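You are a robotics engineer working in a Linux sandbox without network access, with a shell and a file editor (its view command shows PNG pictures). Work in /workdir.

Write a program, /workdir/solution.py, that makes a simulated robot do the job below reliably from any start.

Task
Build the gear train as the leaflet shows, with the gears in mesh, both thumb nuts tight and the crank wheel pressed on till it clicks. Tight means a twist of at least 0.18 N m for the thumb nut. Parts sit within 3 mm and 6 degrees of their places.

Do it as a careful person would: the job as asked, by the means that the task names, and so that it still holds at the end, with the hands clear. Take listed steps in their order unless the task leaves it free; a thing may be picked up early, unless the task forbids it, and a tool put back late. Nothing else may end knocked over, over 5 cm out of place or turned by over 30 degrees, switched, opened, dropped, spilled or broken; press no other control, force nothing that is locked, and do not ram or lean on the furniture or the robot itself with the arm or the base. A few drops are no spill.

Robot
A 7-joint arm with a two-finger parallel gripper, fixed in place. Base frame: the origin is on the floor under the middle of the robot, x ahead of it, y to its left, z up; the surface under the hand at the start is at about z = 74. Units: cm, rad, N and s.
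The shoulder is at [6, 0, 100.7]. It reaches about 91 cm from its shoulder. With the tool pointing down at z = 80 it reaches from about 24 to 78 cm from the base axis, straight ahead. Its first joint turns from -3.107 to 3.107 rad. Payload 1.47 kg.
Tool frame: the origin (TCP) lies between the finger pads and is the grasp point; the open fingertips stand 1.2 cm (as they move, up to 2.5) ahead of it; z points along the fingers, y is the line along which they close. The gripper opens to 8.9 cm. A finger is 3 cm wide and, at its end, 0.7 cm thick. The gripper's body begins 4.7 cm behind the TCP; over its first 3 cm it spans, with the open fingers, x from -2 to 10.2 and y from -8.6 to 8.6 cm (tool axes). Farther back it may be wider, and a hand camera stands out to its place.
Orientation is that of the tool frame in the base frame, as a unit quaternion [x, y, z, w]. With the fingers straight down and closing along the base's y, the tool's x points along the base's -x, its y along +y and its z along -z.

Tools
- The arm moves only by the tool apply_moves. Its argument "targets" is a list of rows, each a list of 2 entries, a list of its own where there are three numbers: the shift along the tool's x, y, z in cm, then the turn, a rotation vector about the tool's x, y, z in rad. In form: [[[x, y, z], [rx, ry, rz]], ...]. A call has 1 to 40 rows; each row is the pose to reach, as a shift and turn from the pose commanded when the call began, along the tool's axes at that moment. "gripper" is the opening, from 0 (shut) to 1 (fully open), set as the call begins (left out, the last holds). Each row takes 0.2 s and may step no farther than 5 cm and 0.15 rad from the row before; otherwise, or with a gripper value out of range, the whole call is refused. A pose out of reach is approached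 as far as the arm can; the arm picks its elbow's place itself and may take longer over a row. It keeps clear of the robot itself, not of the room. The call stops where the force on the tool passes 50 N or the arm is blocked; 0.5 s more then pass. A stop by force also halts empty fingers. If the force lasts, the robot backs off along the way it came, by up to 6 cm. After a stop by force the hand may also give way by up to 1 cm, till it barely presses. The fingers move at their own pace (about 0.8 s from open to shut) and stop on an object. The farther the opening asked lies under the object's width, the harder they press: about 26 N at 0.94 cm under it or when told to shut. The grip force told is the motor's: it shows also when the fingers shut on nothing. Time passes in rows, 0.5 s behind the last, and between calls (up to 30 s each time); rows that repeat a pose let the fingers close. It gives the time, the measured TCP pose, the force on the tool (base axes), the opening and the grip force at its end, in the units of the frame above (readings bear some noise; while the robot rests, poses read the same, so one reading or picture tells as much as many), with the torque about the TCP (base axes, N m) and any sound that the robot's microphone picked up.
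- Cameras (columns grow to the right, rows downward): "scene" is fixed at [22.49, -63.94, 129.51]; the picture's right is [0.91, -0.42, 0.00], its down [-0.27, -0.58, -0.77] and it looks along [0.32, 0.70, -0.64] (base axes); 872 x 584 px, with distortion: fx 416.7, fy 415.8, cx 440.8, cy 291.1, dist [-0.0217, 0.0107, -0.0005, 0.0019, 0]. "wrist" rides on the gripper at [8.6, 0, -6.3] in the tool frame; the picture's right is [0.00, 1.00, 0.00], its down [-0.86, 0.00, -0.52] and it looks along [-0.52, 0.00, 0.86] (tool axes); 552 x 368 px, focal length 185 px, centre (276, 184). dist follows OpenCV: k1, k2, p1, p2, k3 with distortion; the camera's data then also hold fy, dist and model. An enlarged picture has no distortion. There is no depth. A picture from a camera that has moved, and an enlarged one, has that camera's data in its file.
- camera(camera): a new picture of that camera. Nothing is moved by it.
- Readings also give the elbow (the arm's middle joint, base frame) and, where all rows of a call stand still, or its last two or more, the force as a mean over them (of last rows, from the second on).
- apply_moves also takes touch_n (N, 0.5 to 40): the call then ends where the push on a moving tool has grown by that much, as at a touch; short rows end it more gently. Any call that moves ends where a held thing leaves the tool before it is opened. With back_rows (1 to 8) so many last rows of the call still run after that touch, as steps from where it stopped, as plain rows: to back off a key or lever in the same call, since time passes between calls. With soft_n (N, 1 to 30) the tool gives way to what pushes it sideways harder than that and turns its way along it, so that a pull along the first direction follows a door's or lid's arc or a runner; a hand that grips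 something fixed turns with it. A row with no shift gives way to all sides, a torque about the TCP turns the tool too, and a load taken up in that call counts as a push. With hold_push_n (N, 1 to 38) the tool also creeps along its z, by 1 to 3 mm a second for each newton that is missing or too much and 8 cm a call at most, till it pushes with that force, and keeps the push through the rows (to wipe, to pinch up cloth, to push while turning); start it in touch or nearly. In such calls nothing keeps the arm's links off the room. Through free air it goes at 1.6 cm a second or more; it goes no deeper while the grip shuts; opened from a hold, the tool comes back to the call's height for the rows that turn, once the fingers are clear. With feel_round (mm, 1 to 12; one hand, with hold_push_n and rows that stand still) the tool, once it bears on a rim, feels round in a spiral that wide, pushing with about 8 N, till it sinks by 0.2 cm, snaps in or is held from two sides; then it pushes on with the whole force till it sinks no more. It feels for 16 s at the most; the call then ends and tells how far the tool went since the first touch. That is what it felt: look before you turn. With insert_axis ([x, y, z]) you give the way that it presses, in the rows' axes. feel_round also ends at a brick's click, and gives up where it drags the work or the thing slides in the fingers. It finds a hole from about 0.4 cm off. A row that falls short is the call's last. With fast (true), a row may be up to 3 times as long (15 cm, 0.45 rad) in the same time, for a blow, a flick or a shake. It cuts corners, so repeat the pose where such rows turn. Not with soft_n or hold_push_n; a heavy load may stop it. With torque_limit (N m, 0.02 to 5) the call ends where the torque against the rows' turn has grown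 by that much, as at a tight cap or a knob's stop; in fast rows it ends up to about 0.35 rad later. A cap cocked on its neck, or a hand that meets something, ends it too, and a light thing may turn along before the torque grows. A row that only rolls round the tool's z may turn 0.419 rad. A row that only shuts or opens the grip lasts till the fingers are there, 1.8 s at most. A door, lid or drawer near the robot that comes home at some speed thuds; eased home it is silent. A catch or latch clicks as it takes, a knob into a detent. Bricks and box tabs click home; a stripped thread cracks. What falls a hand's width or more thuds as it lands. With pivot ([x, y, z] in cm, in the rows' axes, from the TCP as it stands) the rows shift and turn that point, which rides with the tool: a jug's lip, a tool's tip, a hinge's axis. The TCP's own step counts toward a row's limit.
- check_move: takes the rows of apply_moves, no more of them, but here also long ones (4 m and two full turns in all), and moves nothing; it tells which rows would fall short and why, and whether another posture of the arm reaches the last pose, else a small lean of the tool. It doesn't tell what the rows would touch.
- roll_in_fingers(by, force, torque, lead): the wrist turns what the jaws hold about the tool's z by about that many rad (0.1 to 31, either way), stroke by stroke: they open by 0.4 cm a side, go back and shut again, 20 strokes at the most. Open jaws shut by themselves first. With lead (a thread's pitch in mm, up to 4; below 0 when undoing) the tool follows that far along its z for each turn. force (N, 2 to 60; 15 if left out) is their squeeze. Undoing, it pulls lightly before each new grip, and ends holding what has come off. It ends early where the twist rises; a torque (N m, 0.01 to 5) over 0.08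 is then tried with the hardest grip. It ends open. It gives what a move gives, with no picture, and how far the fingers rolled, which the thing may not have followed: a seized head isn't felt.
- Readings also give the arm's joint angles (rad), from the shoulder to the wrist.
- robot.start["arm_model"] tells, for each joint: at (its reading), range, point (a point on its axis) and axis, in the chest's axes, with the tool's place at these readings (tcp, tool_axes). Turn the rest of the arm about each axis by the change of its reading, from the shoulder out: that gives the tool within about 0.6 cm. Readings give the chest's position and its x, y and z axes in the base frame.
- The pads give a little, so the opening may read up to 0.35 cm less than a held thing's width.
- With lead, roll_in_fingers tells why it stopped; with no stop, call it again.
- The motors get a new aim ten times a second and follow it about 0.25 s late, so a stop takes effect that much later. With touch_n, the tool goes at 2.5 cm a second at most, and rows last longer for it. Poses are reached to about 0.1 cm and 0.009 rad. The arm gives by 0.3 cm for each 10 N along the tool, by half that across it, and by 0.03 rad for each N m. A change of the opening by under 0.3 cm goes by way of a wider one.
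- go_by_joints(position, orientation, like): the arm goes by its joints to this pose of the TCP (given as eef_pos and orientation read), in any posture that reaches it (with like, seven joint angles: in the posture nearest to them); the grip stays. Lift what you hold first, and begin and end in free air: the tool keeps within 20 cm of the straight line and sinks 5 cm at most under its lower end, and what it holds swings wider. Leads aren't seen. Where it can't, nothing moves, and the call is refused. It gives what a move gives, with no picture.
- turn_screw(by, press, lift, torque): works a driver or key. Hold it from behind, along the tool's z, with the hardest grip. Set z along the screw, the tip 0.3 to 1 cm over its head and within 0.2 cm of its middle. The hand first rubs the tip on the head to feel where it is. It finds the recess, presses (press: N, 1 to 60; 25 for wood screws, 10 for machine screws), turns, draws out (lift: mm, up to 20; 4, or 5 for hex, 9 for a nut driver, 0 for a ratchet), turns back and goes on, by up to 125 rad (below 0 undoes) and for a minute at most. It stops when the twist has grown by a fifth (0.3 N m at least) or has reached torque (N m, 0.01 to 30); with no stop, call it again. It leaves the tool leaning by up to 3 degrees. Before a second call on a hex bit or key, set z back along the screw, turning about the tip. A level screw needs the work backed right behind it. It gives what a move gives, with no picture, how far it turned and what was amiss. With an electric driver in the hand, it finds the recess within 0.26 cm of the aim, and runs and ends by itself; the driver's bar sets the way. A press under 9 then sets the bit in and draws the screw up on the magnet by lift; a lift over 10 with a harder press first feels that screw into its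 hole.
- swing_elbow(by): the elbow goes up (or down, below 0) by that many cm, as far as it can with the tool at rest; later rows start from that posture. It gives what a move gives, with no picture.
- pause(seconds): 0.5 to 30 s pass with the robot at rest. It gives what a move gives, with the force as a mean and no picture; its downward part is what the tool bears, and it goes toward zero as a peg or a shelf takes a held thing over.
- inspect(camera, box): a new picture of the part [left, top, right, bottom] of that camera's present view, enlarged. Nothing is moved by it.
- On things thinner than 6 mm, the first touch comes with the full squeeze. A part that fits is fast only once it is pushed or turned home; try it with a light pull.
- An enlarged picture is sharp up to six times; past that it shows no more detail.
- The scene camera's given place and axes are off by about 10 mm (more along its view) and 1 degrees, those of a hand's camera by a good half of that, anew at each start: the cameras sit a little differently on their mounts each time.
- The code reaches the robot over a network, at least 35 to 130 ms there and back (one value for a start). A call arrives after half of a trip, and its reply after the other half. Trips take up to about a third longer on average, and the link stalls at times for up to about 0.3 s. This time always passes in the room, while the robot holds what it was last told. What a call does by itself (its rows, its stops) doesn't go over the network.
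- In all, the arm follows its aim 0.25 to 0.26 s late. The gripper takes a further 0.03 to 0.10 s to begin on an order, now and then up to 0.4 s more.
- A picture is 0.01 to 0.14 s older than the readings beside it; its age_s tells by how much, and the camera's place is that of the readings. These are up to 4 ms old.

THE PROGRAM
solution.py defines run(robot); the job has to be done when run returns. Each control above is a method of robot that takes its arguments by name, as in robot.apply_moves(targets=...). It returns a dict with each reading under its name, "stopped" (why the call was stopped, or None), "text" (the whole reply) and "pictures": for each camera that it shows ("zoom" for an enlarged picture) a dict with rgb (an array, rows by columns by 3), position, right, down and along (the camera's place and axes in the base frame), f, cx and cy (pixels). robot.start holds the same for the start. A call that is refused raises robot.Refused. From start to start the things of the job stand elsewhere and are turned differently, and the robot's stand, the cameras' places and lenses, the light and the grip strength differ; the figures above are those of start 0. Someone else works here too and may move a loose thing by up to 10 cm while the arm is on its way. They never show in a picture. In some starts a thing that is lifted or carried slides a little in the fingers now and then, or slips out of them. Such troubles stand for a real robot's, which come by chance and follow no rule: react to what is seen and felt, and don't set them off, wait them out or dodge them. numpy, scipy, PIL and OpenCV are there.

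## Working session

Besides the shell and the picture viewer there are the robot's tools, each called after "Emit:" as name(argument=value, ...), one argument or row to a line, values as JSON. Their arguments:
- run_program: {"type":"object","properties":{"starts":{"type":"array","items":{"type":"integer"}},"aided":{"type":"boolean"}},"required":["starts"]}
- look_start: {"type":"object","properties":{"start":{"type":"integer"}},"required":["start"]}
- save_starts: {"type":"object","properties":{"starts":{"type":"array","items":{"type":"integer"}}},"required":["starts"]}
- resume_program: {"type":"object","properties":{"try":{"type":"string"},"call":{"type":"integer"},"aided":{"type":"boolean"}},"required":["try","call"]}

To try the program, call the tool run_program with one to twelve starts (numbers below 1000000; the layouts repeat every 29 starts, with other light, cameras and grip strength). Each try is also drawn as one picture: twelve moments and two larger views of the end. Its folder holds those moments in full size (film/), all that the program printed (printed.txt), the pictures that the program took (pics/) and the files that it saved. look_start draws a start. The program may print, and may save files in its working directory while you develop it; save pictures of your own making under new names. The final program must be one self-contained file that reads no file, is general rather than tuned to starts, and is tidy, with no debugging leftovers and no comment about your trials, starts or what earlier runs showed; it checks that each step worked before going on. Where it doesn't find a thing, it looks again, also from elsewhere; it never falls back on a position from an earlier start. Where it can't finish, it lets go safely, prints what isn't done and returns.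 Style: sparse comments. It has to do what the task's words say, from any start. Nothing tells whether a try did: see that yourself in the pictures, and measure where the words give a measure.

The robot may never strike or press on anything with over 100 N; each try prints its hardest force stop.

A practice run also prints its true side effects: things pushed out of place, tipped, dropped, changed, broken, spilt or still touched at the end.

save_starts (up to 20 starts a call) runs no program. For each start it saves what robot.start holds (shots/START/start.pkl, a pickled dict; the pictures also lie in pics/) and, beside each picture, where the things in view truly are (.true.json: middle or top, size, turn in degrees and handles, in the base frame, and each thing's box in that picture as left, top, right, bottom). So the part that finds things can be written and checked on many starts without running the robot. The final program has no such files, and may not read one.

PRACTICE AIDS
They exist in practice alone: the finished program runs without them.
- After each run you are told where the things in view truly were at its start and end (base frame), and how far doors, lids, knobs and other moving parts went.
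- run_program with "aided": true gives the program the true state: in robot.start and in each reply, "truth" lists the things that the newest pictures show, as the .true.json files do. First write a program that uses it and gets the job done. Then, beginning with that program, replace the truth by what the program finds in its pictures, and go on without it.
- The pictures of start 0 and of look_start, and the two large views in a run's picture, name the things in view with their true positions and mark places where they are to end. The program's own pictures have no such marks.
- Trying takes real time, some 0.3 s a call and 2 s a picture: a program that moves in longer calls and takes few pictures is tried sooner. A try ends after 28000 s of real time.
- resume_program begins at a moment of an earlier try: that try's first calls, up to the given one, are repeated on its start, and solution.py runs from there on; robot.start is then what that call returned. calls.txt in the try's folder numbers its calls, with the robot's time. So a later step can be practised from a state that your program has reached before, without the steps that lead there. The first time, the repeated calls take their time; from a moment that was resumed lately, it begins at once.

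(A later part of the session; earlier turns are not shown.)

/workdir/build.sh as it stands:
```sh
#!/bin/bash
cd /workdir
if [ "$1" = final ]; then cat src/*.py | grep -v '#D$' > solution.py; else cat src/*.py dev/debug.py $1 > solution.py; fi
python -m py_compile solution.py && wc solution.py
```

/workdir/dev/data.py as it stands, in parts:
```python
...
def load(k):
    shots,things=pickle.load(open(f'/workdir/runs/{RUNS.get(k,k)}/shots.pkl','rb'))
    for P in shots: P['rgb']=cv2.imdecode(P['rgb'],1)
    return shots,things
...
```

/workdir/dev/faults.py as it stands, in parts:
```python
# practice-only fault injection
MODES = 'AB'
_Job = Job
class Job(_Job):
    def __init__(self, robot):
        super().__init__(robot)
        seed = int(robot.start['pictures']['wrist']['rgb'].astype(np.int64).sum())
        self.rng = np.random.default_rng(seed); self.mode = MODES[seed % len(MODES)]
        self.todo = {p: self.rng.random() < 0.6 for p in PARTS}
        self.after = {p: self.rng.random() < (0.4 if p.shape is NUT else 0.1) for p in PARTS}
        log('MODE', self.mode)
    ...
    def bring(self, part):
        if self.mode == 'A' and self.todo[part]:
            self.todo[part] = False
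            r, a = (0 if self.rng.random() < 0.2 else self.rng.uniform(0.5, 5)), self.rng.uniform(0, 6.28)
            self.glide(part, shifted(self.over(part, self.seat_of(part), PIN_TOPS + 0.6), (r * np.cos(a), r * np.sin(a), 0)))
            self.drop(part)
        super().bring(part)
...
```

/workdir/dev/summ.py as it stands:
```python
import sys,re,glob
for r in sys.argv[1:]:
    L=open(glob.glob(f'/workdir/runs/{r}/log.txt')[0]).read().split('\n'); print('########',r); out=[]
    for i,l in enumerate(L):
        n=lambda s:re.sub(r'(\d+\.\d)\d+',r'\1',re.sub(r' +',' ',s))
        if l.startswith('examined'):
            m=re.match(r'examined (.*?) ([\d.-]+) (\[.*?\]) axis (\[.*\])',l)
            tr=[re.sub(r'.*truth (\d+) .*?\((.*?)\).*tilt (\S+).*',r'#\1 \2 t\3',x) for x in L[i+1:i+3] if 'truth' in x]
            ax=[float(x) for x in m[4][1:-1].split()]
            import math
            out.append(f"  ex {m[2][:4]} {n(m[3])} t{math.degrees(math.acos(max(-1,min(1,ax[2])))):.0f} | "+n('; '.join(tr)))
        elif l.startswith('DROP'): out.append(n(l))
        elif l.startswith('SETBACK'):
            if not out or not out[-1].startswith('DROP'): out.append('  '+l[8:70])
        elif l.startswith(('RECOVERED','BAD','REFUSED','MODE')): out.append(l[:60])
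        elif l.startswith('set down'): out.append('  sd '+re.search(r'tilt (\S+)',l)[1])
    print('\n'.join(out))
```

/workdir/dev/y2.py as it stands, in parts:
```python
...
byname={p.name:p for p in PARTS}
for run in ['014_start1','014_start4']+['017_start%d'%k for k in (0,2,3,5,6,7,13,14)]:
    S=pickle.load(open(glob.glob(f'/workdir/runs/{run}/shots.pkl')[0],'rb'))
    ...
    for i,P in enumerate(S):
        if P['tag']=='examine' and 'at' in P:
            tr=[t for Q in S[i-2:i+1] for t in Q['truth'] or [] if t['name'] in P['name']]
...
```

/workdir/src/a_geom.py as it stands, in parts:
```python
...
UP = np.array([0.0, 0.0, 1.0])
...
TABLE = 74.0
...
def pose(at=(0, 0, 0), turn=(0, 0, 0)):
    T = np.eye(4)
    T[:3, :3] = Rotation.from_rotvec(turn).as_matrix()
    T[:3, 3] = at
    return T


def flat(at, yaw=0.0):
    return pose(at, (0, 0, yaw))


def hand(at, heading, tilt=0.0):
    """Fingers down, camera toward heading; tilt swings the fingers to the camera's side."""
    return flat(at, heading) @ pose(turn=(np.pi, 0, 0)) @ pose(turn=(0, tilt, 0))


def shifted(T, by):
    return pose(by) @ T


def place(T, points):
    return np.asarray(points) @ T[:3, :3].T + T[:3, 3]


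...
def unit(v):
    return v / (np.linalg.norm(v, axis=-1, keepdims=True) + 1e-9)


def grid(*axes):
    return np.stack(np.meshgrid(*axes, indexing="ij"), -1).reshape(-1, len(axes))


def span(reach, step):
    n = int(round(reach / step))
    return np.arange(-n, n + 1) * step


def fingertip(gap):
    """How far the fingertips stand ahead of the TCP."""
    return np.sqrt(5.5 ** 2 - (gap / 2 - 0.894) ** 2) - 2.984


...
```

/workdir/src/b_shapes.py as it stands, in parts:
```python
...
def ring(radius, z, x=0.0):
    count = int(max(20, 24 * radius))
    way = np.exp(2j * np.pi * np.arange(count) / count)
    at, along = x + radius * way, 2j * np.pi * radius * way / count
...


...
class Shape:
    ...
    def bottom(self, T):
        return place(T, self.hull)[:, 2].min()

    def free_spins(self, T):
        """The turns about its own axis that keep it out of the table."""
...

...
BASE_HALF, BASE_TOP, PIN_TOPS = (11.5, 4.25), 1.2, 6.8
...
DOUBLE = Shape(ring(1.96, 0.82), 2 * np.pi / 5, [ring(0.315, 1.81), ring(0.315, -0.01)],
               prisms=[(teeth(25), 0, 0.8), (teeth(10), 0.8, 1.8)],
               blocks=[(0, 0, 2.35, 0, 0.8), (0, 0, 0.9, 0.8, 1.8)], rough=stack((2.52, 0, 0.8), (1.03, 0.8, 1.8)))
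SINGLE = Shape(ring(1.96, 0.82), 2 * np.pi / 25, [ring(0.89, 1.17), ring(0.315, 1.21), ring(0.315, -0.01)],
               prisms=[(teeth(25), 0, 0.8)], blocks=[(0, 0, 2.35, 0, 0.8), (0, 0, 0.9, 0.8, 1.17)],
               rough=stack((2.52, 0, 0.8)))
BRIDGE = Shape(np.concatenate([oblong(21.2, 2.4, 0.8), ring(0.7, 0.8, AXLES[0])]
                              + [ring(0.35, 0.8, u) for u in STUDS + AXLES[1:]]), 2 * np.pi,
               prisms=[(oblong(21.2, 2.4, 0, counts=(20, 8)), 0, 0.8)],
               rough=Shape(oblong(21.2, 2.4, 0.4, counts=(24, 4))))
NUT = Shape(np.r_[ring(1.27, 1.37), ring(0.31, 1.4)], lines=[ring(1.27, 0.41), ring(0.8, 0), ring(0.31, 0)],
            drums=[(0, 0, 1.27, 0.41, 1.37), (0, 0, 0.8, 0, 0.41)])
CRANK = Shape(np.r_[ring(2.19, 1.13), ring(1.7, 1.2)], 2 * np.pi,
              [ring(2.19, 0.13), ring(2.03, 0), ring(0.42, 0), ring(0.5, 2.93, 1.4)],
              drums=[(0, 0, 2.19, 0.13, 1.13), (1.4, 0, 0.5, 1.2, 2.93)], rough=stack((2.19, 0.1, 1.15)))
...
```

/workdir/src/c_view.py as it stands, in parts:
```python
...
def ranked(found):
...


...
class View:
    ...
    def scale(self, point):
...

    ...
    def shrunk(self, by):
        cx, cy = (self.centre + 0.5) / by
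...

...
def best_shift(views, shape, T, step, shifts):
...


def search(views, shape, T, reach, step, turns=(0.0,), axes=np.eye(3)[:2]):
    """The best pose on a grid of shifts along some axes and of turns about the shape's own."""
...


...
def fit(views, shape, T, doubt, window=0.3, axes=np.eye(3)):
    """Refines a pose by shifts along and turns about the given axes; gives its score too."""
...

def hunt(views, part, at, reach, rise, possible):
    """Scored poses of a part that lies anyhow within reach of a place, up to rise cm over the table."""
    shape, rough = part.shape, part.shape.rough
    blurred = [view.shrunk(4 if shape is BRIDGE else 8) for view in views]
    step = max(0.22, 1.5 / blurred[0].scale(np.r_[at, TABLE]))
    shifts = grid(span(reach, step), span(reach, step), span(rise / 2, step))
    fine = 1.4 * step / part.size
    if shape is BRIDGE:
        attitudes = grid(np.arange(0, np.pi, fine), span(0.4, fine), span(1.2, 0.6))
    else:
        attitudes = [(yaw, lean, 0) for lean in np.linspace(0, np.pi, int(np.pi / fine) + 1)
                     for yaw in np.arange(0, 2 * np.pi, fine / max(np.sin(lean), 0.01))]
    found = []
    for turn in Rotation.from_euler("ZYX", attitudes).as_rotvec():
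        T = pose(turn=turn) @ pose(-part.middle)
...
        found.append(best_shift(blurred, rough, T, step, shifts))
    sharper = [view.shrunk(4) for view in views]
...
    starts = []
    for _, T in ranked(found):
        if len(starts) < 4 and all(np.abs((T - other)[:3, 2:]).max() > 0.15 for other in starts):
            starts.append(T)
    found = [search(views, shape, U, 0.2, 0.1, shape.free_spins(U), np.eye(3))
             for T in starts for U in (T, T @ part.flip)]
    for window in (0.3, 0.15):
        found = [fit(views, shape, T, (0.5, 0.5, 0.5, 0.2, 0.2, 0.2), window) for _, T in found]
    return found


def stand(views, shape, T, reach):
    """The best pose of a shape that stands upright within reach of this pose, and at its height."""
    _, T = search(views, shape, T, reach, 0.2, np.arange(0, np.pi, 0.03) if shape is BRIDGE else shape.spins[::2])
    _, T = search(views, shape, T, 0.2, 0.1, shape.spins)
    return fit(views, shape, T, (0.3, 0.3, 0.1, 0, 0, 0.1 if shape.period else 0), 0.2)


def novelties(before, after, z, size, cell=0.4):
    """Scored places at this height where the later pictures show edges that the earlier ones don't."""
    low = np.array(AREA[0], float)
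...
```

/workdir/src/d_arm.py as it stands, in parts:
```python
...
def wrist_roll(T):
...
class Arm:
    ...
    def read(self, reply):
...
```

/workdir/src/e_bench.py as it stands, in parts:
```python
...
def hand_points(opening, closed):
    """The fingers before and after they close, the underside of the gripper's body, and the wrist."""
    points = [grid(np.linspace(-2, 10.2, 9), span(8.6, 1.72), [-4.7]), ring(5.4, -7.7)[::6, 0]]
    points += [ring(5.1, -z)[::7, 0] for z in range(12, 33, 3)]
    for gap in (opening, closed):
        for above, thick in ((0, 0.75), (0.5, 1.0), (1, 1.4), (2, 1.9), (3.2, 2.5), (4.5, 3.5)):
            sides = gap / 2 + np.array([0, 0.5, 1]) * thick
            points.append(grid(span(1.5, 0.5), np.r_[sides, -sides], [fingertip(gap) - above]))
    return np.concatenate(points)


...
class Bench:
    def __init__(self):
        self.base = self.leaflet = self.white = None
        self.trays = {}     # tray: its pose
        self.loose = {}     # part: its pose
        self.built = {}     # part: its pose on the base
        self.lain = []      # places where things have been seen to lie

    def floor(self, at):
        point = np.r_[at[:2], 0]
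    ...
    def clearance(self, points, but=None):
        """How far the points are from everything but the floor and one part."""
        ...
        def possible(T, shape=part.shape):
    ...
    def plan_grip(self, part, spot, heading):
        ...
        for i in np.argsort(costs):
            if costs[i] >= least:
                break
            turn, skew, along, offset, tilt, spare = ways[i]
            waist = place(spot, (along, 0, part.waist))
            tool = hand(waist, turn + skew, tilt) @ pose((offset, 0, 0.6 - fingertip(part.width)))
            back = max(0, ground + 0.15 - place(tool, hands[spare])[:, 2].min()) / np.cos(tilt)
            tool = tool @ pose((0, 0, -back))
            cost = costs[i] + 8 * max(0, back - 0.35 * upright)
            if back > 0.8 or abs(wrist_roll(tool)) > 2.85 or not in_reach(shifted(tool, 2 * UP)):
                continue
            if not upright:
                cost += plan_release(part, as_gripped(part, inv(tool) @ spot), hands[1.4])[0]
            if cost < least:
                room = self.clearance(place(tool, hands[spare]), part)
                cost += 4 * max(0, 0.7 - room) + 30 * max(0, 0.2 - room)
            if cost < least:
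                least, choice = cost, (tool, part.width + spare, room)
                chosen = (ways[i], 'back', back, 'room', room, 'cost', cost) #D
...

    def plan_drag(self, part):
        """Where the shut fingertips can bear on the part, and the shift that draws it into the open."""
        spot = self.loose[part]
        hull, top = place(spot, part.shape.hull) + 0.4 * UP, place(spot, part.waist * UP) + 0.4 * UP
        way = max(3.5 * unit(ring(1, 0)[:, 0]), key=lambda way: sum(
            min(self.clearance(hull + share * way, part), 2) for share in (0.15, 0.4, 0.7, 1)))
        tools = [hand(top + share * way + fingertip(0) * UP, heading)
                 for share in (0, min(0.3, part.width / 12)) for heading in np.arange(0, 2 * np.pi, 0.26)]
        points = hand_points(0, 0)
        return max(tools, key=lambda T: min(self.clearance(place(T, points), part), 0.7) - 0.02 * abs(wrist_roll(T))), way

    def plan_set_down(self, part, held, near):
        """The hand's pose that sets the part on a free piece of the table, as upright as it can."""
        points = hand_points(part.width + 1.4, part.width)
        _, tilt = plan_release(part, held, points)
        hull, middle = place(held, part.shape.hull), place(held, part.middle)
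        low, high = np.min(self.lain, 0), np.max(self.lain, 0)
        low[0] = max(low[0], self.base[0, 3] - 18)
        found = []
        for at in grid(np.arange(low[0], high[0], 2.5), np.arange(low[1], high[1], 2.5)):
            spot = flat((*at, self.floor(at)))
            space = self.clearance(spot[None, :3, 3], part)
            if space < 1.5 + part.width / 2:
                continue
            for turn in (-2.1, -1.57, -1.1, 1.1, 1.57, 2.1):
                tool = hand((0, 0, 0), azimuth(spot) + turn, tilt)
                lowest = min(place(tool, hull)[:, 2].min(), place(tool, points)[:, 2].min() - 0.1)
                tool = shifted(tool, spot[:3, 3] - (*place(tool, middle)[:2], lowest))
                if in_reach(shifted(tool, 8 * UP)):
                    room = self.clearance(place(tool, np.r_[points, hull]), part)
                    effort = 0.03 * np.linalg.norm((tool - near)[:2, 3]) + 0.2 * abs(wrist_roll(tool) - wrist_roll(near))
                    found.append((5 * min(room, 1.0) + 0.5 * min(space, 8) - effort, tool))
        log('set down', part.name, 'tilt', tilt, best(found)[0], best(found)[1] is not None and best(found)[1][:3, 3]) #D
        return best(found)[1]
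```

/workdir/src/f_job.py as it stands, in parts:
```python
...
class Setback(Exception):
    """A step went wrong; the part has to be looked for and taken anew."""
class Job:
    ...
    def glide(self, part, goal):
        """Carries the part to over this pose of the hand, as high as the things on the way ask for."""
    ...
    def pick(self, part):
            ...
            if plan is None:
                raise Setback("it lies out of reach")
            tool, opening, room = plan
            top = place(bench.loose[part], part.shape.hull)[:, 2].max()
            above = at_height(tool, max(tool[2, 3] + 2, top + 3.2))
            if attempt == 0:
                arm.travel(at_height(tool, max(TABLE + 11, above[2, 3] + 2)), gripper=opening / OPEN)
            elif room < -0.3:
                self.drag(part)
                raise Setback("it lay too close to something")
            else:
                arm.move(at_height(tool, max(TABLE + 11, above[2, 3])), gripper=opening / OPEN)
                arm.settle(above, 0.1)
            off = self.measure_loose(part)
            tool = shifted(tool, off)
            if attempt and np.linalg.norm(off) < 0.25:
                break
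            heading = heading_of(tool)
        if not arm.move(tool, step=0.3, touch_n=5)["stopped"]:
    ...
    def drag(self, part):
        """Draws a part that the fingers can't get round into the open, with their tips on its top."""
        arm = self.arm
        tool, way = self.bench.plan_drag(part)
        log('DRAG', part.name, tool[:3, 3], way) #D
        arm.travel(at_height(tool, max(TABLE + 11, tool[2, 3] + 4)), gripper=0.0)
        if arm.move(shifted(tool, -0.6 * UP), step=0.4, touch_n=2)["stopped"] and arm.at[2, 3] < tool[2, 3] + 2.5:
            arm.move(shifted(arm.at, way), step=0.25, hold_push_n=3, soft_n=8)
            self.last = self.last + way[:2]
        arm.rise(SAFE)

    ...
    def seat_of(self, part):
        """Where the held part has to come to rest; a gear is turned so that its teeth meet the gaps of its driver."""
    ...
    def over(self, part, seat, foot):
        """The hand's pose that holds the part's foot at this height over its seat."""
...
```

View /workdir/runs/018_start3/film.png

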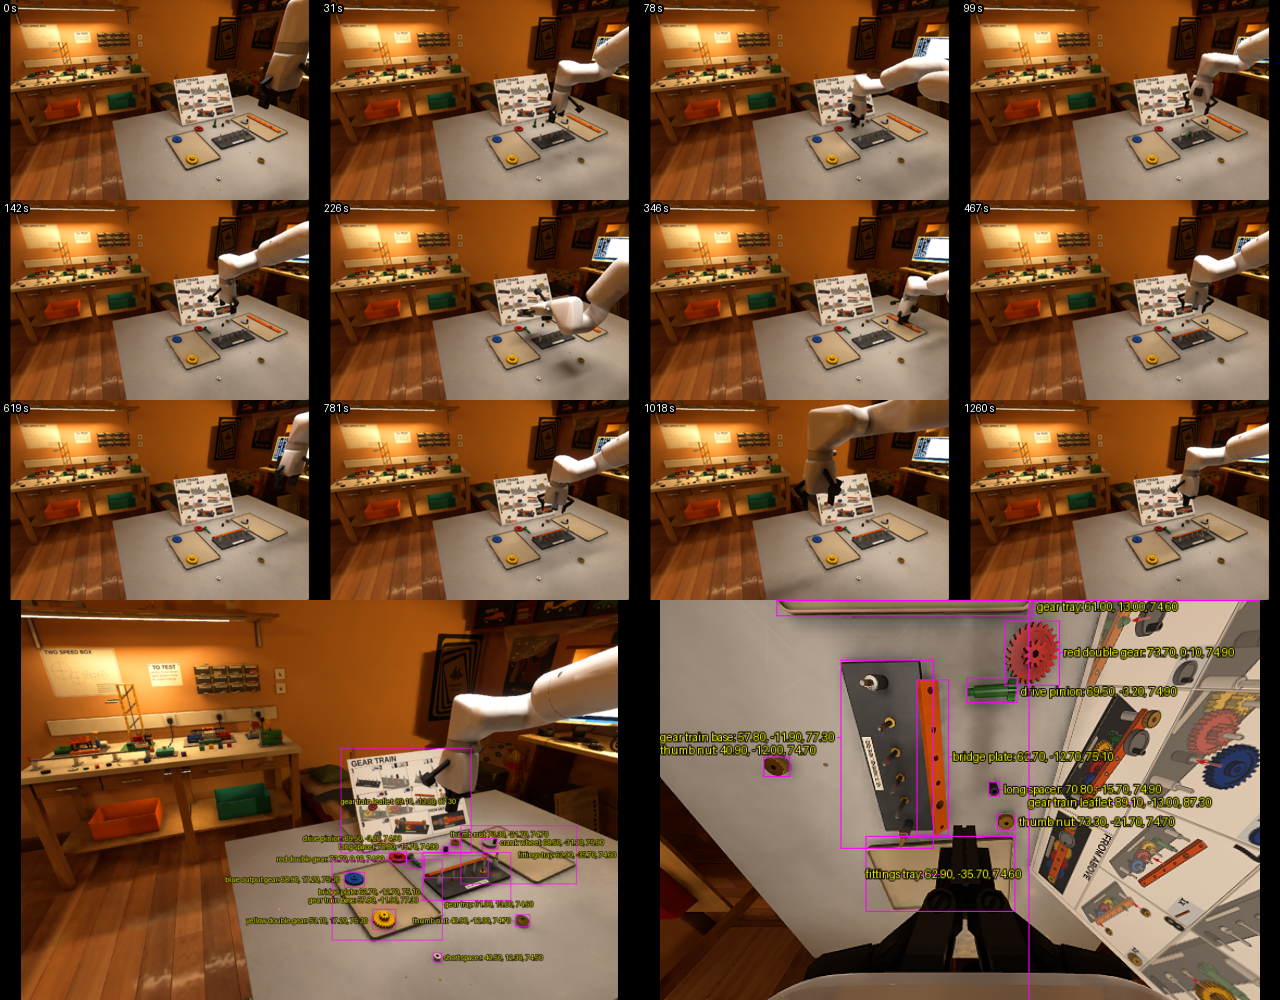

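```bash
cd /workdir; n=$(grep -n "truth 53" runs/018_start3/log.txt | cut -d: -f1); sed -n "$((n+1)),$((n+14))p" runs/018_start3/log.txt | cut -c1-330; tail -1 runs/018_start3/log.txt; python - <<'E'
import pickle
s=pickle.load(open('/workdir/shots/'+sorted(__import__('os').listdir('/workdir/shots'))[0]+'/start.pkl','rb'))
print(s['arm_model'])
E
```

```text
grip drive pinion [72.171 -3.087 75.207] 1.697 ([0.057 0.    0.    1.    1.05  0.7  ] back 0.000 room 0.404 cost 4.270)
  move [68.438 -3.301 85.   ] 2 {'gripper': np.float64(0.2247191011235955)} err [-0.038 -0.039  0.   ] [-0.001  0.    -0.   ] F [-0.4, -0.2, 0.0] gap 1.96 t 230.1 
  move [68.438 -3.301 79.543] 3 {} err [0.402 0.051 0.957] [0.001 0.025 0.004] F [1.8, -0.4, 14.2] gap 1.96 t 231.3 
loose drive pinion 0.555 [72.186 -3.062 75.207] -1.418 moved [0.016 0.024]
    truth 54 drive pinion (69.500 -3.200 74.900) yaw 93.000 tilt 98 (73.400 76.400)
  move [68.454 -3.277 76.698] 14 {'touch_n': 5} err [0.386 0.037 3.752] [0.003 0.04  0.003] F [0.2, -1.2, 1.0] gap 1.96 t 232.7 stopped in row 2: the force on the tool changed by as much as was asked; the commanded pose now lies on the row's line, as far along as the tool got
SETBACK drive pinion the fingers did not get hold of it
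  move [68.84 -3.24 84.45] 3 {} err [-0.07  0.   -0.1 ] [-0.003 -0.01  -0.002] F [0.1, -0.2, -0.5] gap 1.96 t 233.9 
  move [68.77 -3.24 89.  ] 3 {} err [0.08 0.03 0.01] [ 0.003  0.001 -0.001] F [0.6, 0.0, 0.2] gap 1.96 t 235.2 
===== drive pinion 2
  move [68.455 -3.382 88.864] 2 {'gripper': 1.0} err [ 0.025 -0.038  0.056] [-0.001  0.002 -0.002] F [0.5, 0.2, -0.5] gap 8.87 t 240.5 
  move [69.938 -4.252 88.864] 2 {'gripper': 1.0} err [-0.078  0.012 -0.074] [-0.    -0.002 -0.001] F [-0.3, -0.9, 0.1] gap 8.87 t 244.3 
  move [69.837 -2.172 88.864] 2 {'gripper': 1.0} err [ 0.003 -0.078  0.066] [0.002 0.001 0.   ] F [-0.4, 0.1, -0.4] gap 8.87 t 248.9 
examined drive pinion 0.552 [72.23  -3.071 75.278] axis [-0.99  -0.055 -0.13 ]
cpu 1932.289{'at': [0.46007, 0.02775, 0.11153, 1.93801, -0.00332, 1.17618, -2.56878], 'range': [[-3.05433, 3.05433], [-2.02458, 2.05949], [-3.05433, 3.05433], [-0.05236, 3.15905], [-3.05433, 3.05433], [-1.65806, 3.10669], [-3.05433, 3.05433]], 'point': [[6.0, 0.0, 0.0], [6.0, 0.0, 0.0], [6.73, 0.36, 29.29], [11.14, 3.2, 29.14], [40.23, 21.92, 23.13], [40.23, 21.92, 23.13], [46.62, 26.04, 13.43]], 'axis': [[0.0, 0.0, 1.0], [-0.4439, 0.8961, 0.0], [0.0248, 0.0123, 0.9996], [-0.5408, 0.8411, 0.0031], [0.7758, 0.5002, -0.3845], [-0.5419, 0.8404, 0.0], [0.0, -0.0001, -1.0]], 'slides': [False, False, False, False, False, False, False], 'tcp': [46.62, 26.04, -1.55], 'tool_axes': [[-1.0, 0.0001, 0.0], [0.0001, 1.0, -0.0001], [0.0, -0.0001, -1.0]]}
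```

```bash
cd /workdir; python - <<'E'
p='src/c_view.py'; s=open(p).read()
a=s.index('def hunt('); b=s.index('def stand(')
s=s[:a]+'''def hunt(views, part, at, reach, rise, possible):
    """Scored poses of a part that lies anyhow within reach of a place, up to rise cm over the table."""
    shape, rough, long = part.shape, part.shape.rough, part.shape is BRIDGE
    blurred, sharper = ([view.shrunk(by // (1 + long)) for view in views] for by in (8, 4))
    step = max(0.22, 1.5 / blurred[0].scale(np.r_[at, TABLE]))
    shifts = grid(span(reach, step * (1 + 3 * long)), span(reach, step), span(rise / 2, step))
    fine = 1.4 * step / part.size
    if long:
        attitudes = grid(np.arange(0, np.pi, fine), span(0.4, fine), [0])
        variants = [pose(part.middle, (roll, 0, 0)) @ pose(-part.middle) for roll in span(1.4, 0.35)]
    else:
        attitudes = [(yaw, lean, 0) for lean in np.linspace(0, np.pi, int(np.pi / fine) + 1)
                     for yaw in np.arange(0, 2 * np.pi, fine / max(np.sin(lean), 0.01))]
        variants = [np.eye(4), part.flip]
    found = []
    for attitude in attitudes:
        T = pose(turn=Rotation.from_euler("ZYX", attitude).as_rotvec()) @ pose(-part.middle)
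        T = shifted(T, (*at, TABLE + rise / 2 - rough.bottom(T)))
        found.append(best_shift(blurred, rough, T, step, place(flat((0, 0, 0), attitude[0] * long), shifts)))
    found = [fit(blurred, rough, T, (1, 1, 1, 0.2, 0.2, 0.2), 2 * step) for _, T in ranked(found)[:40]]
    found = [fit(sharper, rough, T, (1, 1, 1, 0.3, 0.3, 0.3), step) for _, T in found if possible(T, rough)]
    starts = []
    for _, T in ranked(found):
        if len(starts) < 4 - 2 * long and all(np.abs((T - other)[:3, 2:]).max() > 0.15 for other in starts):
            starts.append(T)
    found = [search(views, shape, U, 0.2 + 0.4 * long, 0.1 + 0.05 * long, shape.free_spins(U), np.eye(3))
             for U in (T @ variant for T in starts for variant in variants)]
    for window in (0.3, 0.15):
        found = [fit(views, shape, T, (0.5, 0.5, 0.5, 0.2, 0.2, 0.2), window) for _, T in found]
    return found


'''+s[b:]
s=s.replace('''    return fit(views, shape, T, (0.3, 0.3, 0.1, 0, 0, 0.1 if shape.period else 0), 0.2)



''','''    return fit(views, shape, T, (0.3, 0.3, 0.1, 0, 0, 0.1 if shape.period else 0), 0.2)


''')
open(p,'w').write(s)
p='src/e_bench.py'; s=open(p).read()
a=s.index('    def plan_drag('); b=s.index('    def plan_set_down(')
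s=s[:a]+'''    def plan_drag(self, part):
        """Where the shut fingertips can bear on the part's top, and the shift that draws it into the open."""
        hull = place(self.loose[part], part.shape.hull) + 0.4 * UP
        top = hull[hull[:, 2] > hull[:, 2].max() - 0.3].mean(0)
        way = max(3.5 * unit(ring(1, 0)[:, 0]), key=lambda way: sum(
            min(self.clearance(hull + share * way, part), 2) for share in (0.15, 0.4, 0.7, 1)))
        tools = [hand(top + share * way + fingertip(0) * UP, heading)
                 for share in (0, 0.12) for heading in np.arange(0, 2 * np.pi, 0.26)]
        points = hand_points(0, 0)
        return max(tools, key=lambda T: min(self.clearance(place(T, points), part), 0.7) - 0.02 * abs(wrist_roll(T))), way

'''+s[b:]
s=s.replace("points += [ring(5.1, -z)[::7, 0] for z in range(12, 33, 3)]","points += [ring(5.1, -z)[i % 7::7, 0] for i, z in enumerate(np.arange(8.5, 33, 0.75))]")
s=s.replace("abs(wrist_roll(tool)) > 2.85","abs(wrist_roll(tool)) > 2.95")
s=s.replace('''            cost = costs[i] + 8 * max(0, back - 0.35 * upright)
''','''            cost = costs[i] + 8 * max(0, back - 0.35 * upright)
            cost += 4 * sum(np.abs(tool - other).max() < 0.4 for other in self.missed)
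''')
s=s.replace('''have been seen to lie
''','''have been seen to lie
        self.missed = []    # poses of the hand at which a grip has failed
''')
open(p,'w').write(s)
p='src/f_job.py'; s=open(p).read()
s=s.replace('''            self.drag(part)
        raise Setback("the fingers did not get hold of it")''','''            self.drag(part)
        bench.missed.append(tool)
        raise Setback("the fingers did not get hold of it")''')
s=s.replace("shifted(tool, -0.6 * UP), step=0.4","shifted(tool, -0.8 * UP), step=0.4")
open(p,'w').write(s)
E
cd dev; sed -i "s/for run in \['014_start1','014_start4'\]/for run in ['018_start3','014_start1','014_start4']/; s/if P\['tag'\]=='examine' and 'at' in P:/if P['tag']=='examine' and 'at' in P and P['pose'] is not None:/" y2.py; python y2.py; time timeout 560 python y4.py bridge
```

```text
196
{'name': 'drive pinion', 'centre': [60.6, -9.8, 76.1], 'size': [2.4, 2.3, 5.4], 'yaw': 24.0, 'tilt': 98, 'foot_top_z': [74.2, 77.9]}
bridge plate 83   69  T 0.81->0.82 t  0/  0 err 0.0 30s
bridge plate 83   72  T 0.49->0.68 t 40/ 38 err 0.1 37s
bridge plate 83   79  T 0.52->0.68 t 42/ 41 err 0.1 38s
bridge plate 83   127 T 0.71->0.70 t 42/ 41 err 0.1 41s
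bridge plate 44   133 T 0.81->0.87 t  0/  0 err 0.1 8s
bridge plate 73   374 T 0.76->0.81 t  0/  0 err 0.1 23s
bridge plate 75   222 T 0.72->0.77 t  0/180 err 0.1 23s
bridge plate 75   247 F 0.51->0.00 none 22s
bridge plate 75   269 F 0.57->0.00 none 23s
bridge plate 75   291 F 0.45->0.00 none 18s
bridge plate 75   335 F 0.46->0.00 none 15s
bridge plate 75   357 F 0.59->0.00 none 17s
bridge plate 76   74  T 0.84->0.88 t  0/  0 err 0.1 8s
bridge plate 76   79  T 0.84->0.87 t  0/  0 err 0.0 8s
bridge plate 77   184 T 0.78->0.83 t  0/  0 err 0.1 26s
bridge plate 77   327 T 0.78->0.83 t  0/  0 err 0.1 17s
bridge plate 713  74  T 0.78->0.81 t  0/180 err 0.1 7s
bridge plate 713  79  T 0.76->0.81 t  0/180 err 0.1 8s
bridge plate 714  184 T 0.74->0.78 t  0/180 err 0.1 22s
bridge plate 714  189 T 0.73->0.78 t  0/180 err 0.1 16s
real	6m51.362s
user	11m39.194s
sys	0m19.424s
```

```bash
cd /workdir; ls runs | tail -3; sed -n '/^    def pick/,/^    # Assembling/p' src/f_job.py; sed -n '/^def stand/,/^def novelties/p' src/c_view.py
```

```text
017_start6
017_start7
018_start3
    def pick(self, part):
        arm, bench = self.arm, self.bench
        self.last = place(bench.loose[part], part.middle)[:2]
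        heading = self.heading_for(part)
        for attempt in range(5):
            plan = bench.plan_grip(part, bench.loose[part], heading)
            if plan is None:
                raise Setback("it lies out of reach")
            tool, opening, room = plan
            top = place(bench.loose[part], part.shape.hull)[:, 2].max()
            above = at_height(tool, max(tool[2, 3] + 2, top + 3.2))
            if attempt == 0:
                arm.travel(at_height(tool, max(TABLE + 11, above[2, 3] + 2)), gripper=opening / OPEN)
            elif room < -0.3:
                self.drag(part)
                raise Setback("it lay too close to something")
            else:
                arm.move(at_height(tool, max(TABLE + 11, above[2, 3])), gripper=opening / OPEN)
                arm.settle(above, 0.1)
            off = self.measure_loose(part)
            tool = shifted(tool, off)
            if attempt and np.linalg.norm(off) < 0.25:
                break
            heading = heading_of(tool)
        if not arm.move(tool, step=0.3, touch_n=5)["stopped"]:
            arm.settle(tool, 0.15)
        if arm.at[2, 3] < tool[2, 3] + 0.35:
            arm.grip(0)
            if abs(arm.gap - part.width) < 0.4:
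                self.held = as_gripped(part, inv(arm.at) @ bench.loose.pop(part))
                return
            log('BAD GRIP', arm.gap) #D
            arm.grip(opening)
        elif room < 0.2:
            self.drag(part)
        bench.missed.append(tool)
        raise Setback("the fingers did not get hold of it")

    def drag(self, part):
        """Draws a part that the fingers can't get round into the open, with their tips on its top."""
        arm = self.arm
        tool, way = self.bench.plan_drag(part)
        log('DRAG', part.name, tool[:3, 3], way) #D
        arm.travel(at_height(tool, max(TABLE + 11, tool[2, 3] + 4)), gripper=0.0)
        if arm.move(shifted(tool, -0.8 * UP), step=0.4, touch_n=2)["stopped"] and arm.at[2, 3] < tool[2, 3] + 2.5:
            arm.move(shifted(arm.at, way), step=0.25, hold_push_n=3, soft_n=8)
            self.last = self.last + way[:2]
        arm.rise(SAFE)

    def let_go(self, part, spare):
        self.arm.grip(self.arm.gap + spare)
        self.held = None
        self.arm.rise(max(TABLE + 12, self.arm.at[2, 3] + 4))

    def set_down(self, part):
        arm = self.arm
        tool = self.bench.plan_set_down(part, self.held, arm.at)
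        if tool is None:
            tool = at_height(arm.at, TABLE + 2.5)
        else:
            self.glide(part, tool)
            log('elbow', self.arm.elbow) #D
            if tool[2, 2] > -0.7:
                arm.raise_elbow()
            log('elbow', self.arm.elbow) #D
        for goal, step in ((shifted(tool, 0.8 * UP), 0.5), (shifted(tool, -0.25 * UP), 0.15)):
            reply = self.carry(part, goal, step=step, touch_n=3)
            if reply["stopped"] or "leant" in reply["text"]:
                break
        self.let_go(part, 1.4)

    def take_upright(self, part):
        """Takes the part so that it can go on its pin; one that has tipped over is stood up first."""
        if lean_of(self.bench.loose[part]) > 0.01:
            self.pick(part)
            self.set_down(part)
            raise Setback("it had to be stood up")
        self.pick(part)

    # Assembling.
def stand(views, shape, T, reach):
    """The best pose of a shape that stands upright within reach of this pose, and at its height."""
    _, T = search(views, shape, T, reach, 0.2, np.arange(0, np.pi, 0.03) if shape is BRIDGE else shape.spins[::2])
    _, T = search(views, shape, T, 0.2, 0.1, shape.spins)
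    return fit(views, shape, T, (0.3, 0.3, 0.1, 0, 0, 0.1 if shape.period else 0), 0.2)


def novelties(before, after, z, size, cell=0.4):
```

```bash
cd /workdir; python - <<'E'
p='src/c_view.py'; s=open(p).read()
s=s.replace('''    _, T = search(views, shape, T, reach, 0.2, np.arange(0, np.pi, 0.03) if shape is BRIDGE else shape.spins[::2])
    _, T = search(views, shape, T, 0.2, 0.1, shape.spins)
''','''    if shape is BRIDGE:
        _, T = search(views, shape.rough, shifted(T, 0.4 * UP), reach, 0.3, np.arange(0, np.pi, 0.04))
        _, T = search(views, shape, shifted(T, -0.4 * UP), 0.9, 0.15, shape.spins)
    else:
        _, T = search(views, shape, T, reach, 0.2, shape.spins[::2])
        _, T = search(views, shape, T, 0.2, 0.1, shape.spins)
''')
open(p,'w').write(s)
p='dev/faults.py'; s=open(p).read()
s=s.replace("MODES = 'AB'","MODES = 'A'")
s=s.replace('''            self.glide(part, shifted(self.over(part, self.seat_of(part), PIN_TOPS + 0.6), (r * np.cos(a), r * np.sin(a), 0)))
''','''            goal = shifted(self.over(part, self.seat_of(part), PIN_TOPS + 0.6), (r * np.cos(a), r * np.sin(a), 0))
            if self.rng.random() < 0.35:
                goal = shifted(goal, self.rng.uniform(0.1, 0.9) * (self.arm.at - goal)[:3, 3] * (1, 1, 0.5))
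            self.glide(part, goal)
''')
s=s.replace("(0.4 if p.shape is NUT else 0.1)","(0.15 if p.shape in (NUT, BRIDGE, CRANK) else 0.03)")
s=s.replace("self.rng.random() < 0.6 for p","self.rng.random() < (0.4 if p.shape in (DOUBLE, SINGLE) else 0.65) for p")
open(p,'w').write(s)
p='dev/summ.py'; s=open(p).read()
s=s.replace("'RECOVERED','BAD'","'RECOVERED','DRAG','BAD'")
open(p,'w').write(s)
E
cd dev; time timeout 500 python y4.py bridge | grep " T "; cd ..; ./build.sh dev/faults.py
```

```text
bridge plate 83   69  T 0.81->0.82 t  0/  0 err 0.0 3s
bridge plate 83   72  T 0.49->0.68 t 40/ 38 err 0.1 15s
bridge plate 83   79  T 0.52->0.68 t 42/ 41 err 0.1 16s
bridge plate 83   127 T 0.71->0.70 t 42/ 41 err 0.1 17s
bridge plate 44   133 T 0.81->0.87 t  0/  0 err 0.1 1s
bridge plate 73   374 T 0.76->0.81 t  0/  0 err 0.1 3s
bridge plate 75   222 T 0.72->0.77 t  0/180 err 0.1 4s
bridge plate 76   74  T 0.84->0.88 t  0/  0 err 0.1 1s
bridge plate 76   79  T 0.84->0.87 t  0/  0 err 0.0 1s
bridge plate 77   184 T 0.78->0.83 t  0/  0 err 0.1 3s
bridge plate 77   327 T 0.78->0.83 t  0/  0 err 0.1 2s
bridge plate 713  74  T 0.78->0.81 t  0/180 err 0.1 1s
bridge plate 713  79  T 0.76->0.81 t  0/180 err 0.1 1s
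bridge plate 714  184 T 0.74->0.78 t  0/180 err 0.1 3s
bridge plate 714  189 T 0.73->0.78 t  0/180 err 0.1 2s
 1548  9316 75298 solution.py
real	2m5.610s
user	2m5.496s
sys	0m0.576s
```

Emit:
run_program(
  starts=[30,33,37,38,39,40],
  aided=true,
)

```text
start 30: the program ran to its end; ended at 1854 s after 856 calls; force stops 0; side effects: none; picture: runs/019_start30/film.png
truly, at the start (base frame, cm): short spacer middle [46.8, 9.5, 74.5], turned 74.0 degrees; long spacer middle [42.5, -11.1, 74.9], turned -125.0 degrees; drive pinion middle [75.5, -10.7, 76.7], turned -176.0 degrees; yellow double gear middle [53.1, 17.2, 75.3], turned -88.0 degrees; red double gear middle [38.9, 7.9, 74.9], turned 173.0 degrees; blue output gear middle [68.9, 17.2, 75.0], turned -85.0 degrees; bridge plate middle [62.0, -42.0, 74.8], turned -1.0 degrees; thumb nut middle [46.1, -3.2, 74.7], turned 105.0 degrees; thumb nut middle [72.2, -2.7, 74.7], turned 154.0 degrees; crank wheel middle [74.6, -18.5, 75.5], turned -45.0 degrees; gear train base middle [58.0, -12.0, 77.3], turned -90.0 degrees; fittings tray middle [62.0, -37.0, 74.6], turned -90.0 degrees; gear tray middle [61.0, 13.0, 74.6], turned -90.0 degrees
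truly, at the end (base frame, cm): drive pinion middle [58.0, -6.6, 78.1], turned 103.0 degrees; yellow double gear middle [58.0, -10.3, 76.3], turned 21.0 degrees; red double gear middle [57.9, -13.8, 77.2], turned 165.0 degrees; blue output gear middle [58.0, -17.4, 77.9], turned 24.0 degrees; bridge plate middle [58.0, -12.1, 79.0], turned -90.0 degrees; thumb nut middle [58.0, -2.4, 80.1], turned 60.0 degrees; thumb nut middle [57.9, -21.6, 80.1], turned 136.0 degrees; crank wheel middle [58.0, -6.6, 81.5], turned 103.0 degrees; gear train base middle [58.0, -12.0, 77.3], turned -90.0 degrees; gear tray middle [61.0, 13.0, 74.6], turned -90.0 degrees; gear train leaflet middle [90.0, -12.0, 87.3], turned -90.0 degrees; fittings tray middle [62.0, -37.0, 74.6], turned -90.0 degrees
The gear train is built.
MODE A
REFUSED [ 43.397 -16.643  89.215]

start 33: the program ran to its end; ended at 1568 s after 633 calls; force stops 0; side effects: none; picture: runs/019_start33/film.png
truly, at the start (base frame, cm): short spacer middle [45.7, 30.0, 74.5], turned 36.0 degrees; long spacer middle [48.9, 3.4, 74.9], turned -77.0 degrees; drive pinion middle [73.3, 8.3, 76.7], turned -168.0 degrees; yellow double gear middle [40.1, 33.6, 74.9], turned -173.0 degrees; red double gear middle [61.0, 37.2, 75.3], turned -90.0 degrees; blue output gear middle [68.9, 37.2, 75.0], turned -85.0 degrees; bridge plate middle [61.1, -21.7, 74.8], turned -7.0 degrees; thumb nut middle [40.4, 10.4, 74.7], turned -96.0 degrees; thumb nut middle [69.4, 19.1, 74.7], turned 85.0 degrees; crank wheel middle [68.1, -13.5, 75.9], turned -165.0 degrees; gear train base middle [58.0, 8.0, 77.3], turned -90.0 degrees; fittings tray middle [61.7, -16.8, 74.6], turned -97.0 degrees
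truly, at the end (base frame, cm): drive pinion middle [58.0, 13.4, 78.1], turned -169.0 degrees; yellow double gear middle [58.0, 9.7, 76.3], turned -172.0 degrees; red double gear middle [58.0, 6.1, 77.2], turned -102.0 degrees; blue output gear middle [58.0, 2.6, 77.9], turned 1.0 degrees; bridge plate middle [58.1, 7.9, 79.0], turned -90.0 degrees; thumb nut middle [58.0, 17.5, 80.1], turned -117.0 degrees; thumb nut middle [58.0, -1.7, 80.1], turned 60.0 degrees; crank wheel middle [58.0, 13.4, 81.5], turned -165.0 degrees; gear train base middle [58.0, 7.9, 77.3], turned -90.0 degrees; gear tray middle [61.0, 33.0, 74.6], turned -90.0 degrees; gear train leaflet middle [88.0, 20.5, 87.3], turned -88.0 degrees; fittings tray middle [61.7, -16.8, 74.6], turned -97.0 degrees
The gear train is built.
MODE A

start 37: the program ran to its end; ended at 1878 s after 793 calls; force stops 0; side effects: none; picture: runs/019_start37/film.png
truly, at the start (base frame, cm): short spacer middle [38.5, 15.4, 74.5], turned 161.0 degrees; long spacer middle [70.9, 5.1, 74.9], turned -142.0 degrees; drive pinion middle [77.2, 12.9, 76.7], turned -75.0 degrees; yellow double gear middle [44.0, 14.4, 74.9], turned 83.0 degrees; red double gear middle [41.1, 27.2, 74.9], turned 6.0 degrees; blue output gear middle [68.9, 27.2, 75.0], turned -85.0 degrees; bridge plate middle [61.1, -32.1, 74.8], turned -7.0 degrees; thumb nut middle [75.6, -13.3, 74.7], turned -94.0 degrees; thumb nut middle [59.8, -22.9, 75.1], turned -100.0 degrees; crank wheel middle [68.0, -23.8, 75.9], turned -165.0 degrees; gear train base middle [58.0, -2.0, 77.3], turned -90.0 degrees; fittings tray middle [61.6, -27.1, 74.6], turned -96.0 degrees
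truly, at the end (base frame, cm): drive pinion middle [57.9, 3.4, 78.1], turned -135.0 degrees; yellow double gear middle [57.9, -0.3, 76.3], turned -159.0 degrees; red double gear middle [57.9, -3.8, 77.2], turned 9.0 degrees; blue output gear middle [57.9, -7.4, 77.9], turned 0.0 degrees; bridge plate middle [58.0, -2.0, 79.0], turned -90.0 degrees; thumb nut middle [57.9, -11.7, 80.1], turned -119.0 degrees; thumb nut middle [58.0, 7.5, 80.1], turned 60.0 degrees; crank wheel middle [57.9, 3.4, 81.5], turned 60.0 degrees; gear train base middle [57.9, -2.1, 77.3], turned -90.0 degrees; gear tray middle [61.0, 23.0, 74.6], turned -90.0 degrees; gear train leaflet middle [90.0, -2.0, 87.3], turned -90.0 degrees; fittings tray middle [61.6, -27.1, 74.6], turned -96.0 degrees
The gear train is built.
MODE A

start 38: the program ran to its end; ended at 1080 s after 610 calls; force stops 0; side effects: none; picture: runs/019_start38/film.png
truly, at the start (base frame, cm): short spacer middle [46.4, 1.6, 74.5], turned -145.0 degrees; long spacer middle [45.9, -3.4, 74.9], turned 162.0 degrees; drive pinion middle [51.6, 7.3, 76.7], turned 17.0 degrees; yellow double gear middle [46.3, 26.2, 74.9], turned -3.0 degrees; red double gear middle [49.1, 16.1, 74.9], turned 17.0 degrees; blue output gear middle [73.9, 27.2, 75.0], turned -85.0 degrees; bridge plate middle [67.0, -32.0, 74.8], turned -1.0 degrees; thumb nut middle [80.7, -10.2, 74.7], turned 130.0 degrees; thumb nut middle [47.7, -15.4, 74.7], turned 166.0 degrees; crank wheel middle [78.4, 1.4, 75.5], turned -107.0 degrees
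truly, at the end (base frame, cm): drive pinion middle [63.0, 3.4, 78.1], turned 13.0 degrees; yellow double gear middle [63.0, -0.2, 76.3], turned -5.0 degrees; red double gear middle [63.0, -3.8, 77.2], turned 66.0 degrees; blue output gear middle [63.0, -7.4, 77.9], turned -170.0 degrees; bridge plate middle [63.0, -1.9, 79.0], turned -90.0 degrees; thumb nut middle [80.7, -10.2, 74.7], turned 130.0 degrees; thumb nut middle [61.9, 10.5, 75.0], turned 13.0 degrees; crank wheel middle [78.4, 1.4, 75.5], turned -107.0 degrees; gear tray middle [66.0, 23.0, 74.6], turned -90.0 degrees; gear train base middle [63.0, -2.0, 77.3], turned -90.0 degrees; gear train leaflet middle [94.4, -4.2, 87.3], turned -92.0 degrees; fittings tray middle [67.0, -27.0, 74.6], turned -90.0 degrees
Stopped (first thumb nut: it was not where it had been seen). Not mounted: first thumb nut, second thumb nut, crank wheel.
MODE A

start 39: the program ran to its end; ended at 1851 s after 861 calls; force stops 0; side effects: none; picture: runs/019_start39/film.png
truly, at the start (base frame, cm): short spacer middle [41.2, 11.3, 74.5], turned -116.0 degrees; long spacer middle [47.1, 8.3, 74.9], turned 1.0 degrees; drive pinion middle [71.5, 5.4, 76.7], turned -61.0 degrees; yellow double gear middle [42.5, 26.0, 74.9], turned -173.0 degrees; red double gear middle [61.0, 37.2, 75.3], turned -90.0 degrees; blue output gear middle [68.9, 37.2, 75.0], turned -85.0 degrees; bridge plate middle [62.0, -22.0, 74.8], turned -1.0 degrees; thumb nut middle [53.5, -13.0, 75.1], turned -93.0 degrees; thumb nut middle [69.8, -5.7, 74.7], turned 25.0 degrees; crank wheel middle [42.9, -4.6, 75.5], turned -26.0 degrees; fittings tray middle [62.0, -17.0, 74.6], turned -90.0 degrees
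truly, at the end (base frame, cm): drive pinion middle [57.9, 13.4, 78.1], turned -51.0 degrees; yellow double gear middle [57.9, 9.8, 76.3], turned -178.0 degrees; red double gear middle [58.0, 6.2, 77.2], turned -127.0 degrees; blue output gear middle [57.9, 2.6, 77.9], turned -132.0 degrees; bridge plate middle [58.0, 8.0, 79.0], turned -90.0 degrees; thumb nut middle [57.9, 17.6, 80.1], turned 147.0 degrees; thumb nut middle [58.0, -1.6, 80.1], turned 33.0 degrees; crank wheel middle [57.9, 13.4, 81.5], turned -79.0 degrees; gear train base middle [57.9, 8.0, 77.3], turned -90.0 degrees; gear tray middle [61.0, 33.0, 74.6], turned -90.0 degrees; gear train leaflet middle [89.5, 5.7, 87.3], turned -91.0 degrees; fittings tray middle [62.0, -17.3, 74.6], turned -89.0 degrees
The gear train is built.
MODE A

start 40: the program ran to its end; ended at 1441 s after 582 calls; force stops 0; side effects: none; picture: runs/019_start40/film.png
truly, at the start (base frame, cm): short spacer middle [77.0, 9.8, 74.5], turned 39.0 degrees; long spacer middle [42.3, 11.7, 74.9], turned -155.0 degrees; drive pinion middle [43.7, 23.2, 76.7], turned -31.0 degrees; yellow double gear middle [42.7, 31.3, 74.9], turned -162.0 degrees; red double gear middle [42.0, 42.5, 74.9], turned 16.0 degrees; blue output gear middle [73.3, 18.9, 74.6], turned 51.0 degrees; bridge plate middle [62.0, -22.0, 74.8], turned -1.0 degrees; thumb nut middle [43.4, 6.9, 74.7], turned 119.0 degrees; thumb nut middle [41.9, 17.2, 74.7], turned -5.0 degrees; crank wheel middle [71.4, -1.5, 75.5], turned -126.0 degrees; fittings tray middle [62.0, -17.0, 74.6], turned -90.0 degrees; gear train base middle [58.0, 8.0, 77.3], turned -90.0 degrees
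truly, at the end (base frame, cm): drive pinion middle [57.9, 13.4, 78.1], turned -49.0 degrees; yellow double gear middle [57.9, 9.7, 76.3], turned -165.0 degrees; red double gear middle [58.0, 6.1, 77.2], turned -17.0 degrees; blue output gear middle [57.9, 2.6, 77.9], turned 54.0 degrees; bridge plate middle [57.9, 8.0, 79.0], turned -90.0 degrees; thumb nut middle [57.9, -1.6, 80.1], turned 94.0 degrees; thumb nut middle [57.9, 17.6, 80.1], turned -26.0 degrees; crank wheel middle [57.9, 13.4, 81.5], turned -126.0 degrees; gear train base middle [57.9, 8.0, 77.3], turned -90.0 degrees; gear tray middle [61.0, 33.0, 74.6], turned -90.0 degrees; gear train leaflet middle [90.0, 8.0, 87.3], turned -90.0 degrees; fittings tray middle [62.0, -17.0, 74.6], turned -90.0 degrees
The gear train is built.
MODE A
```

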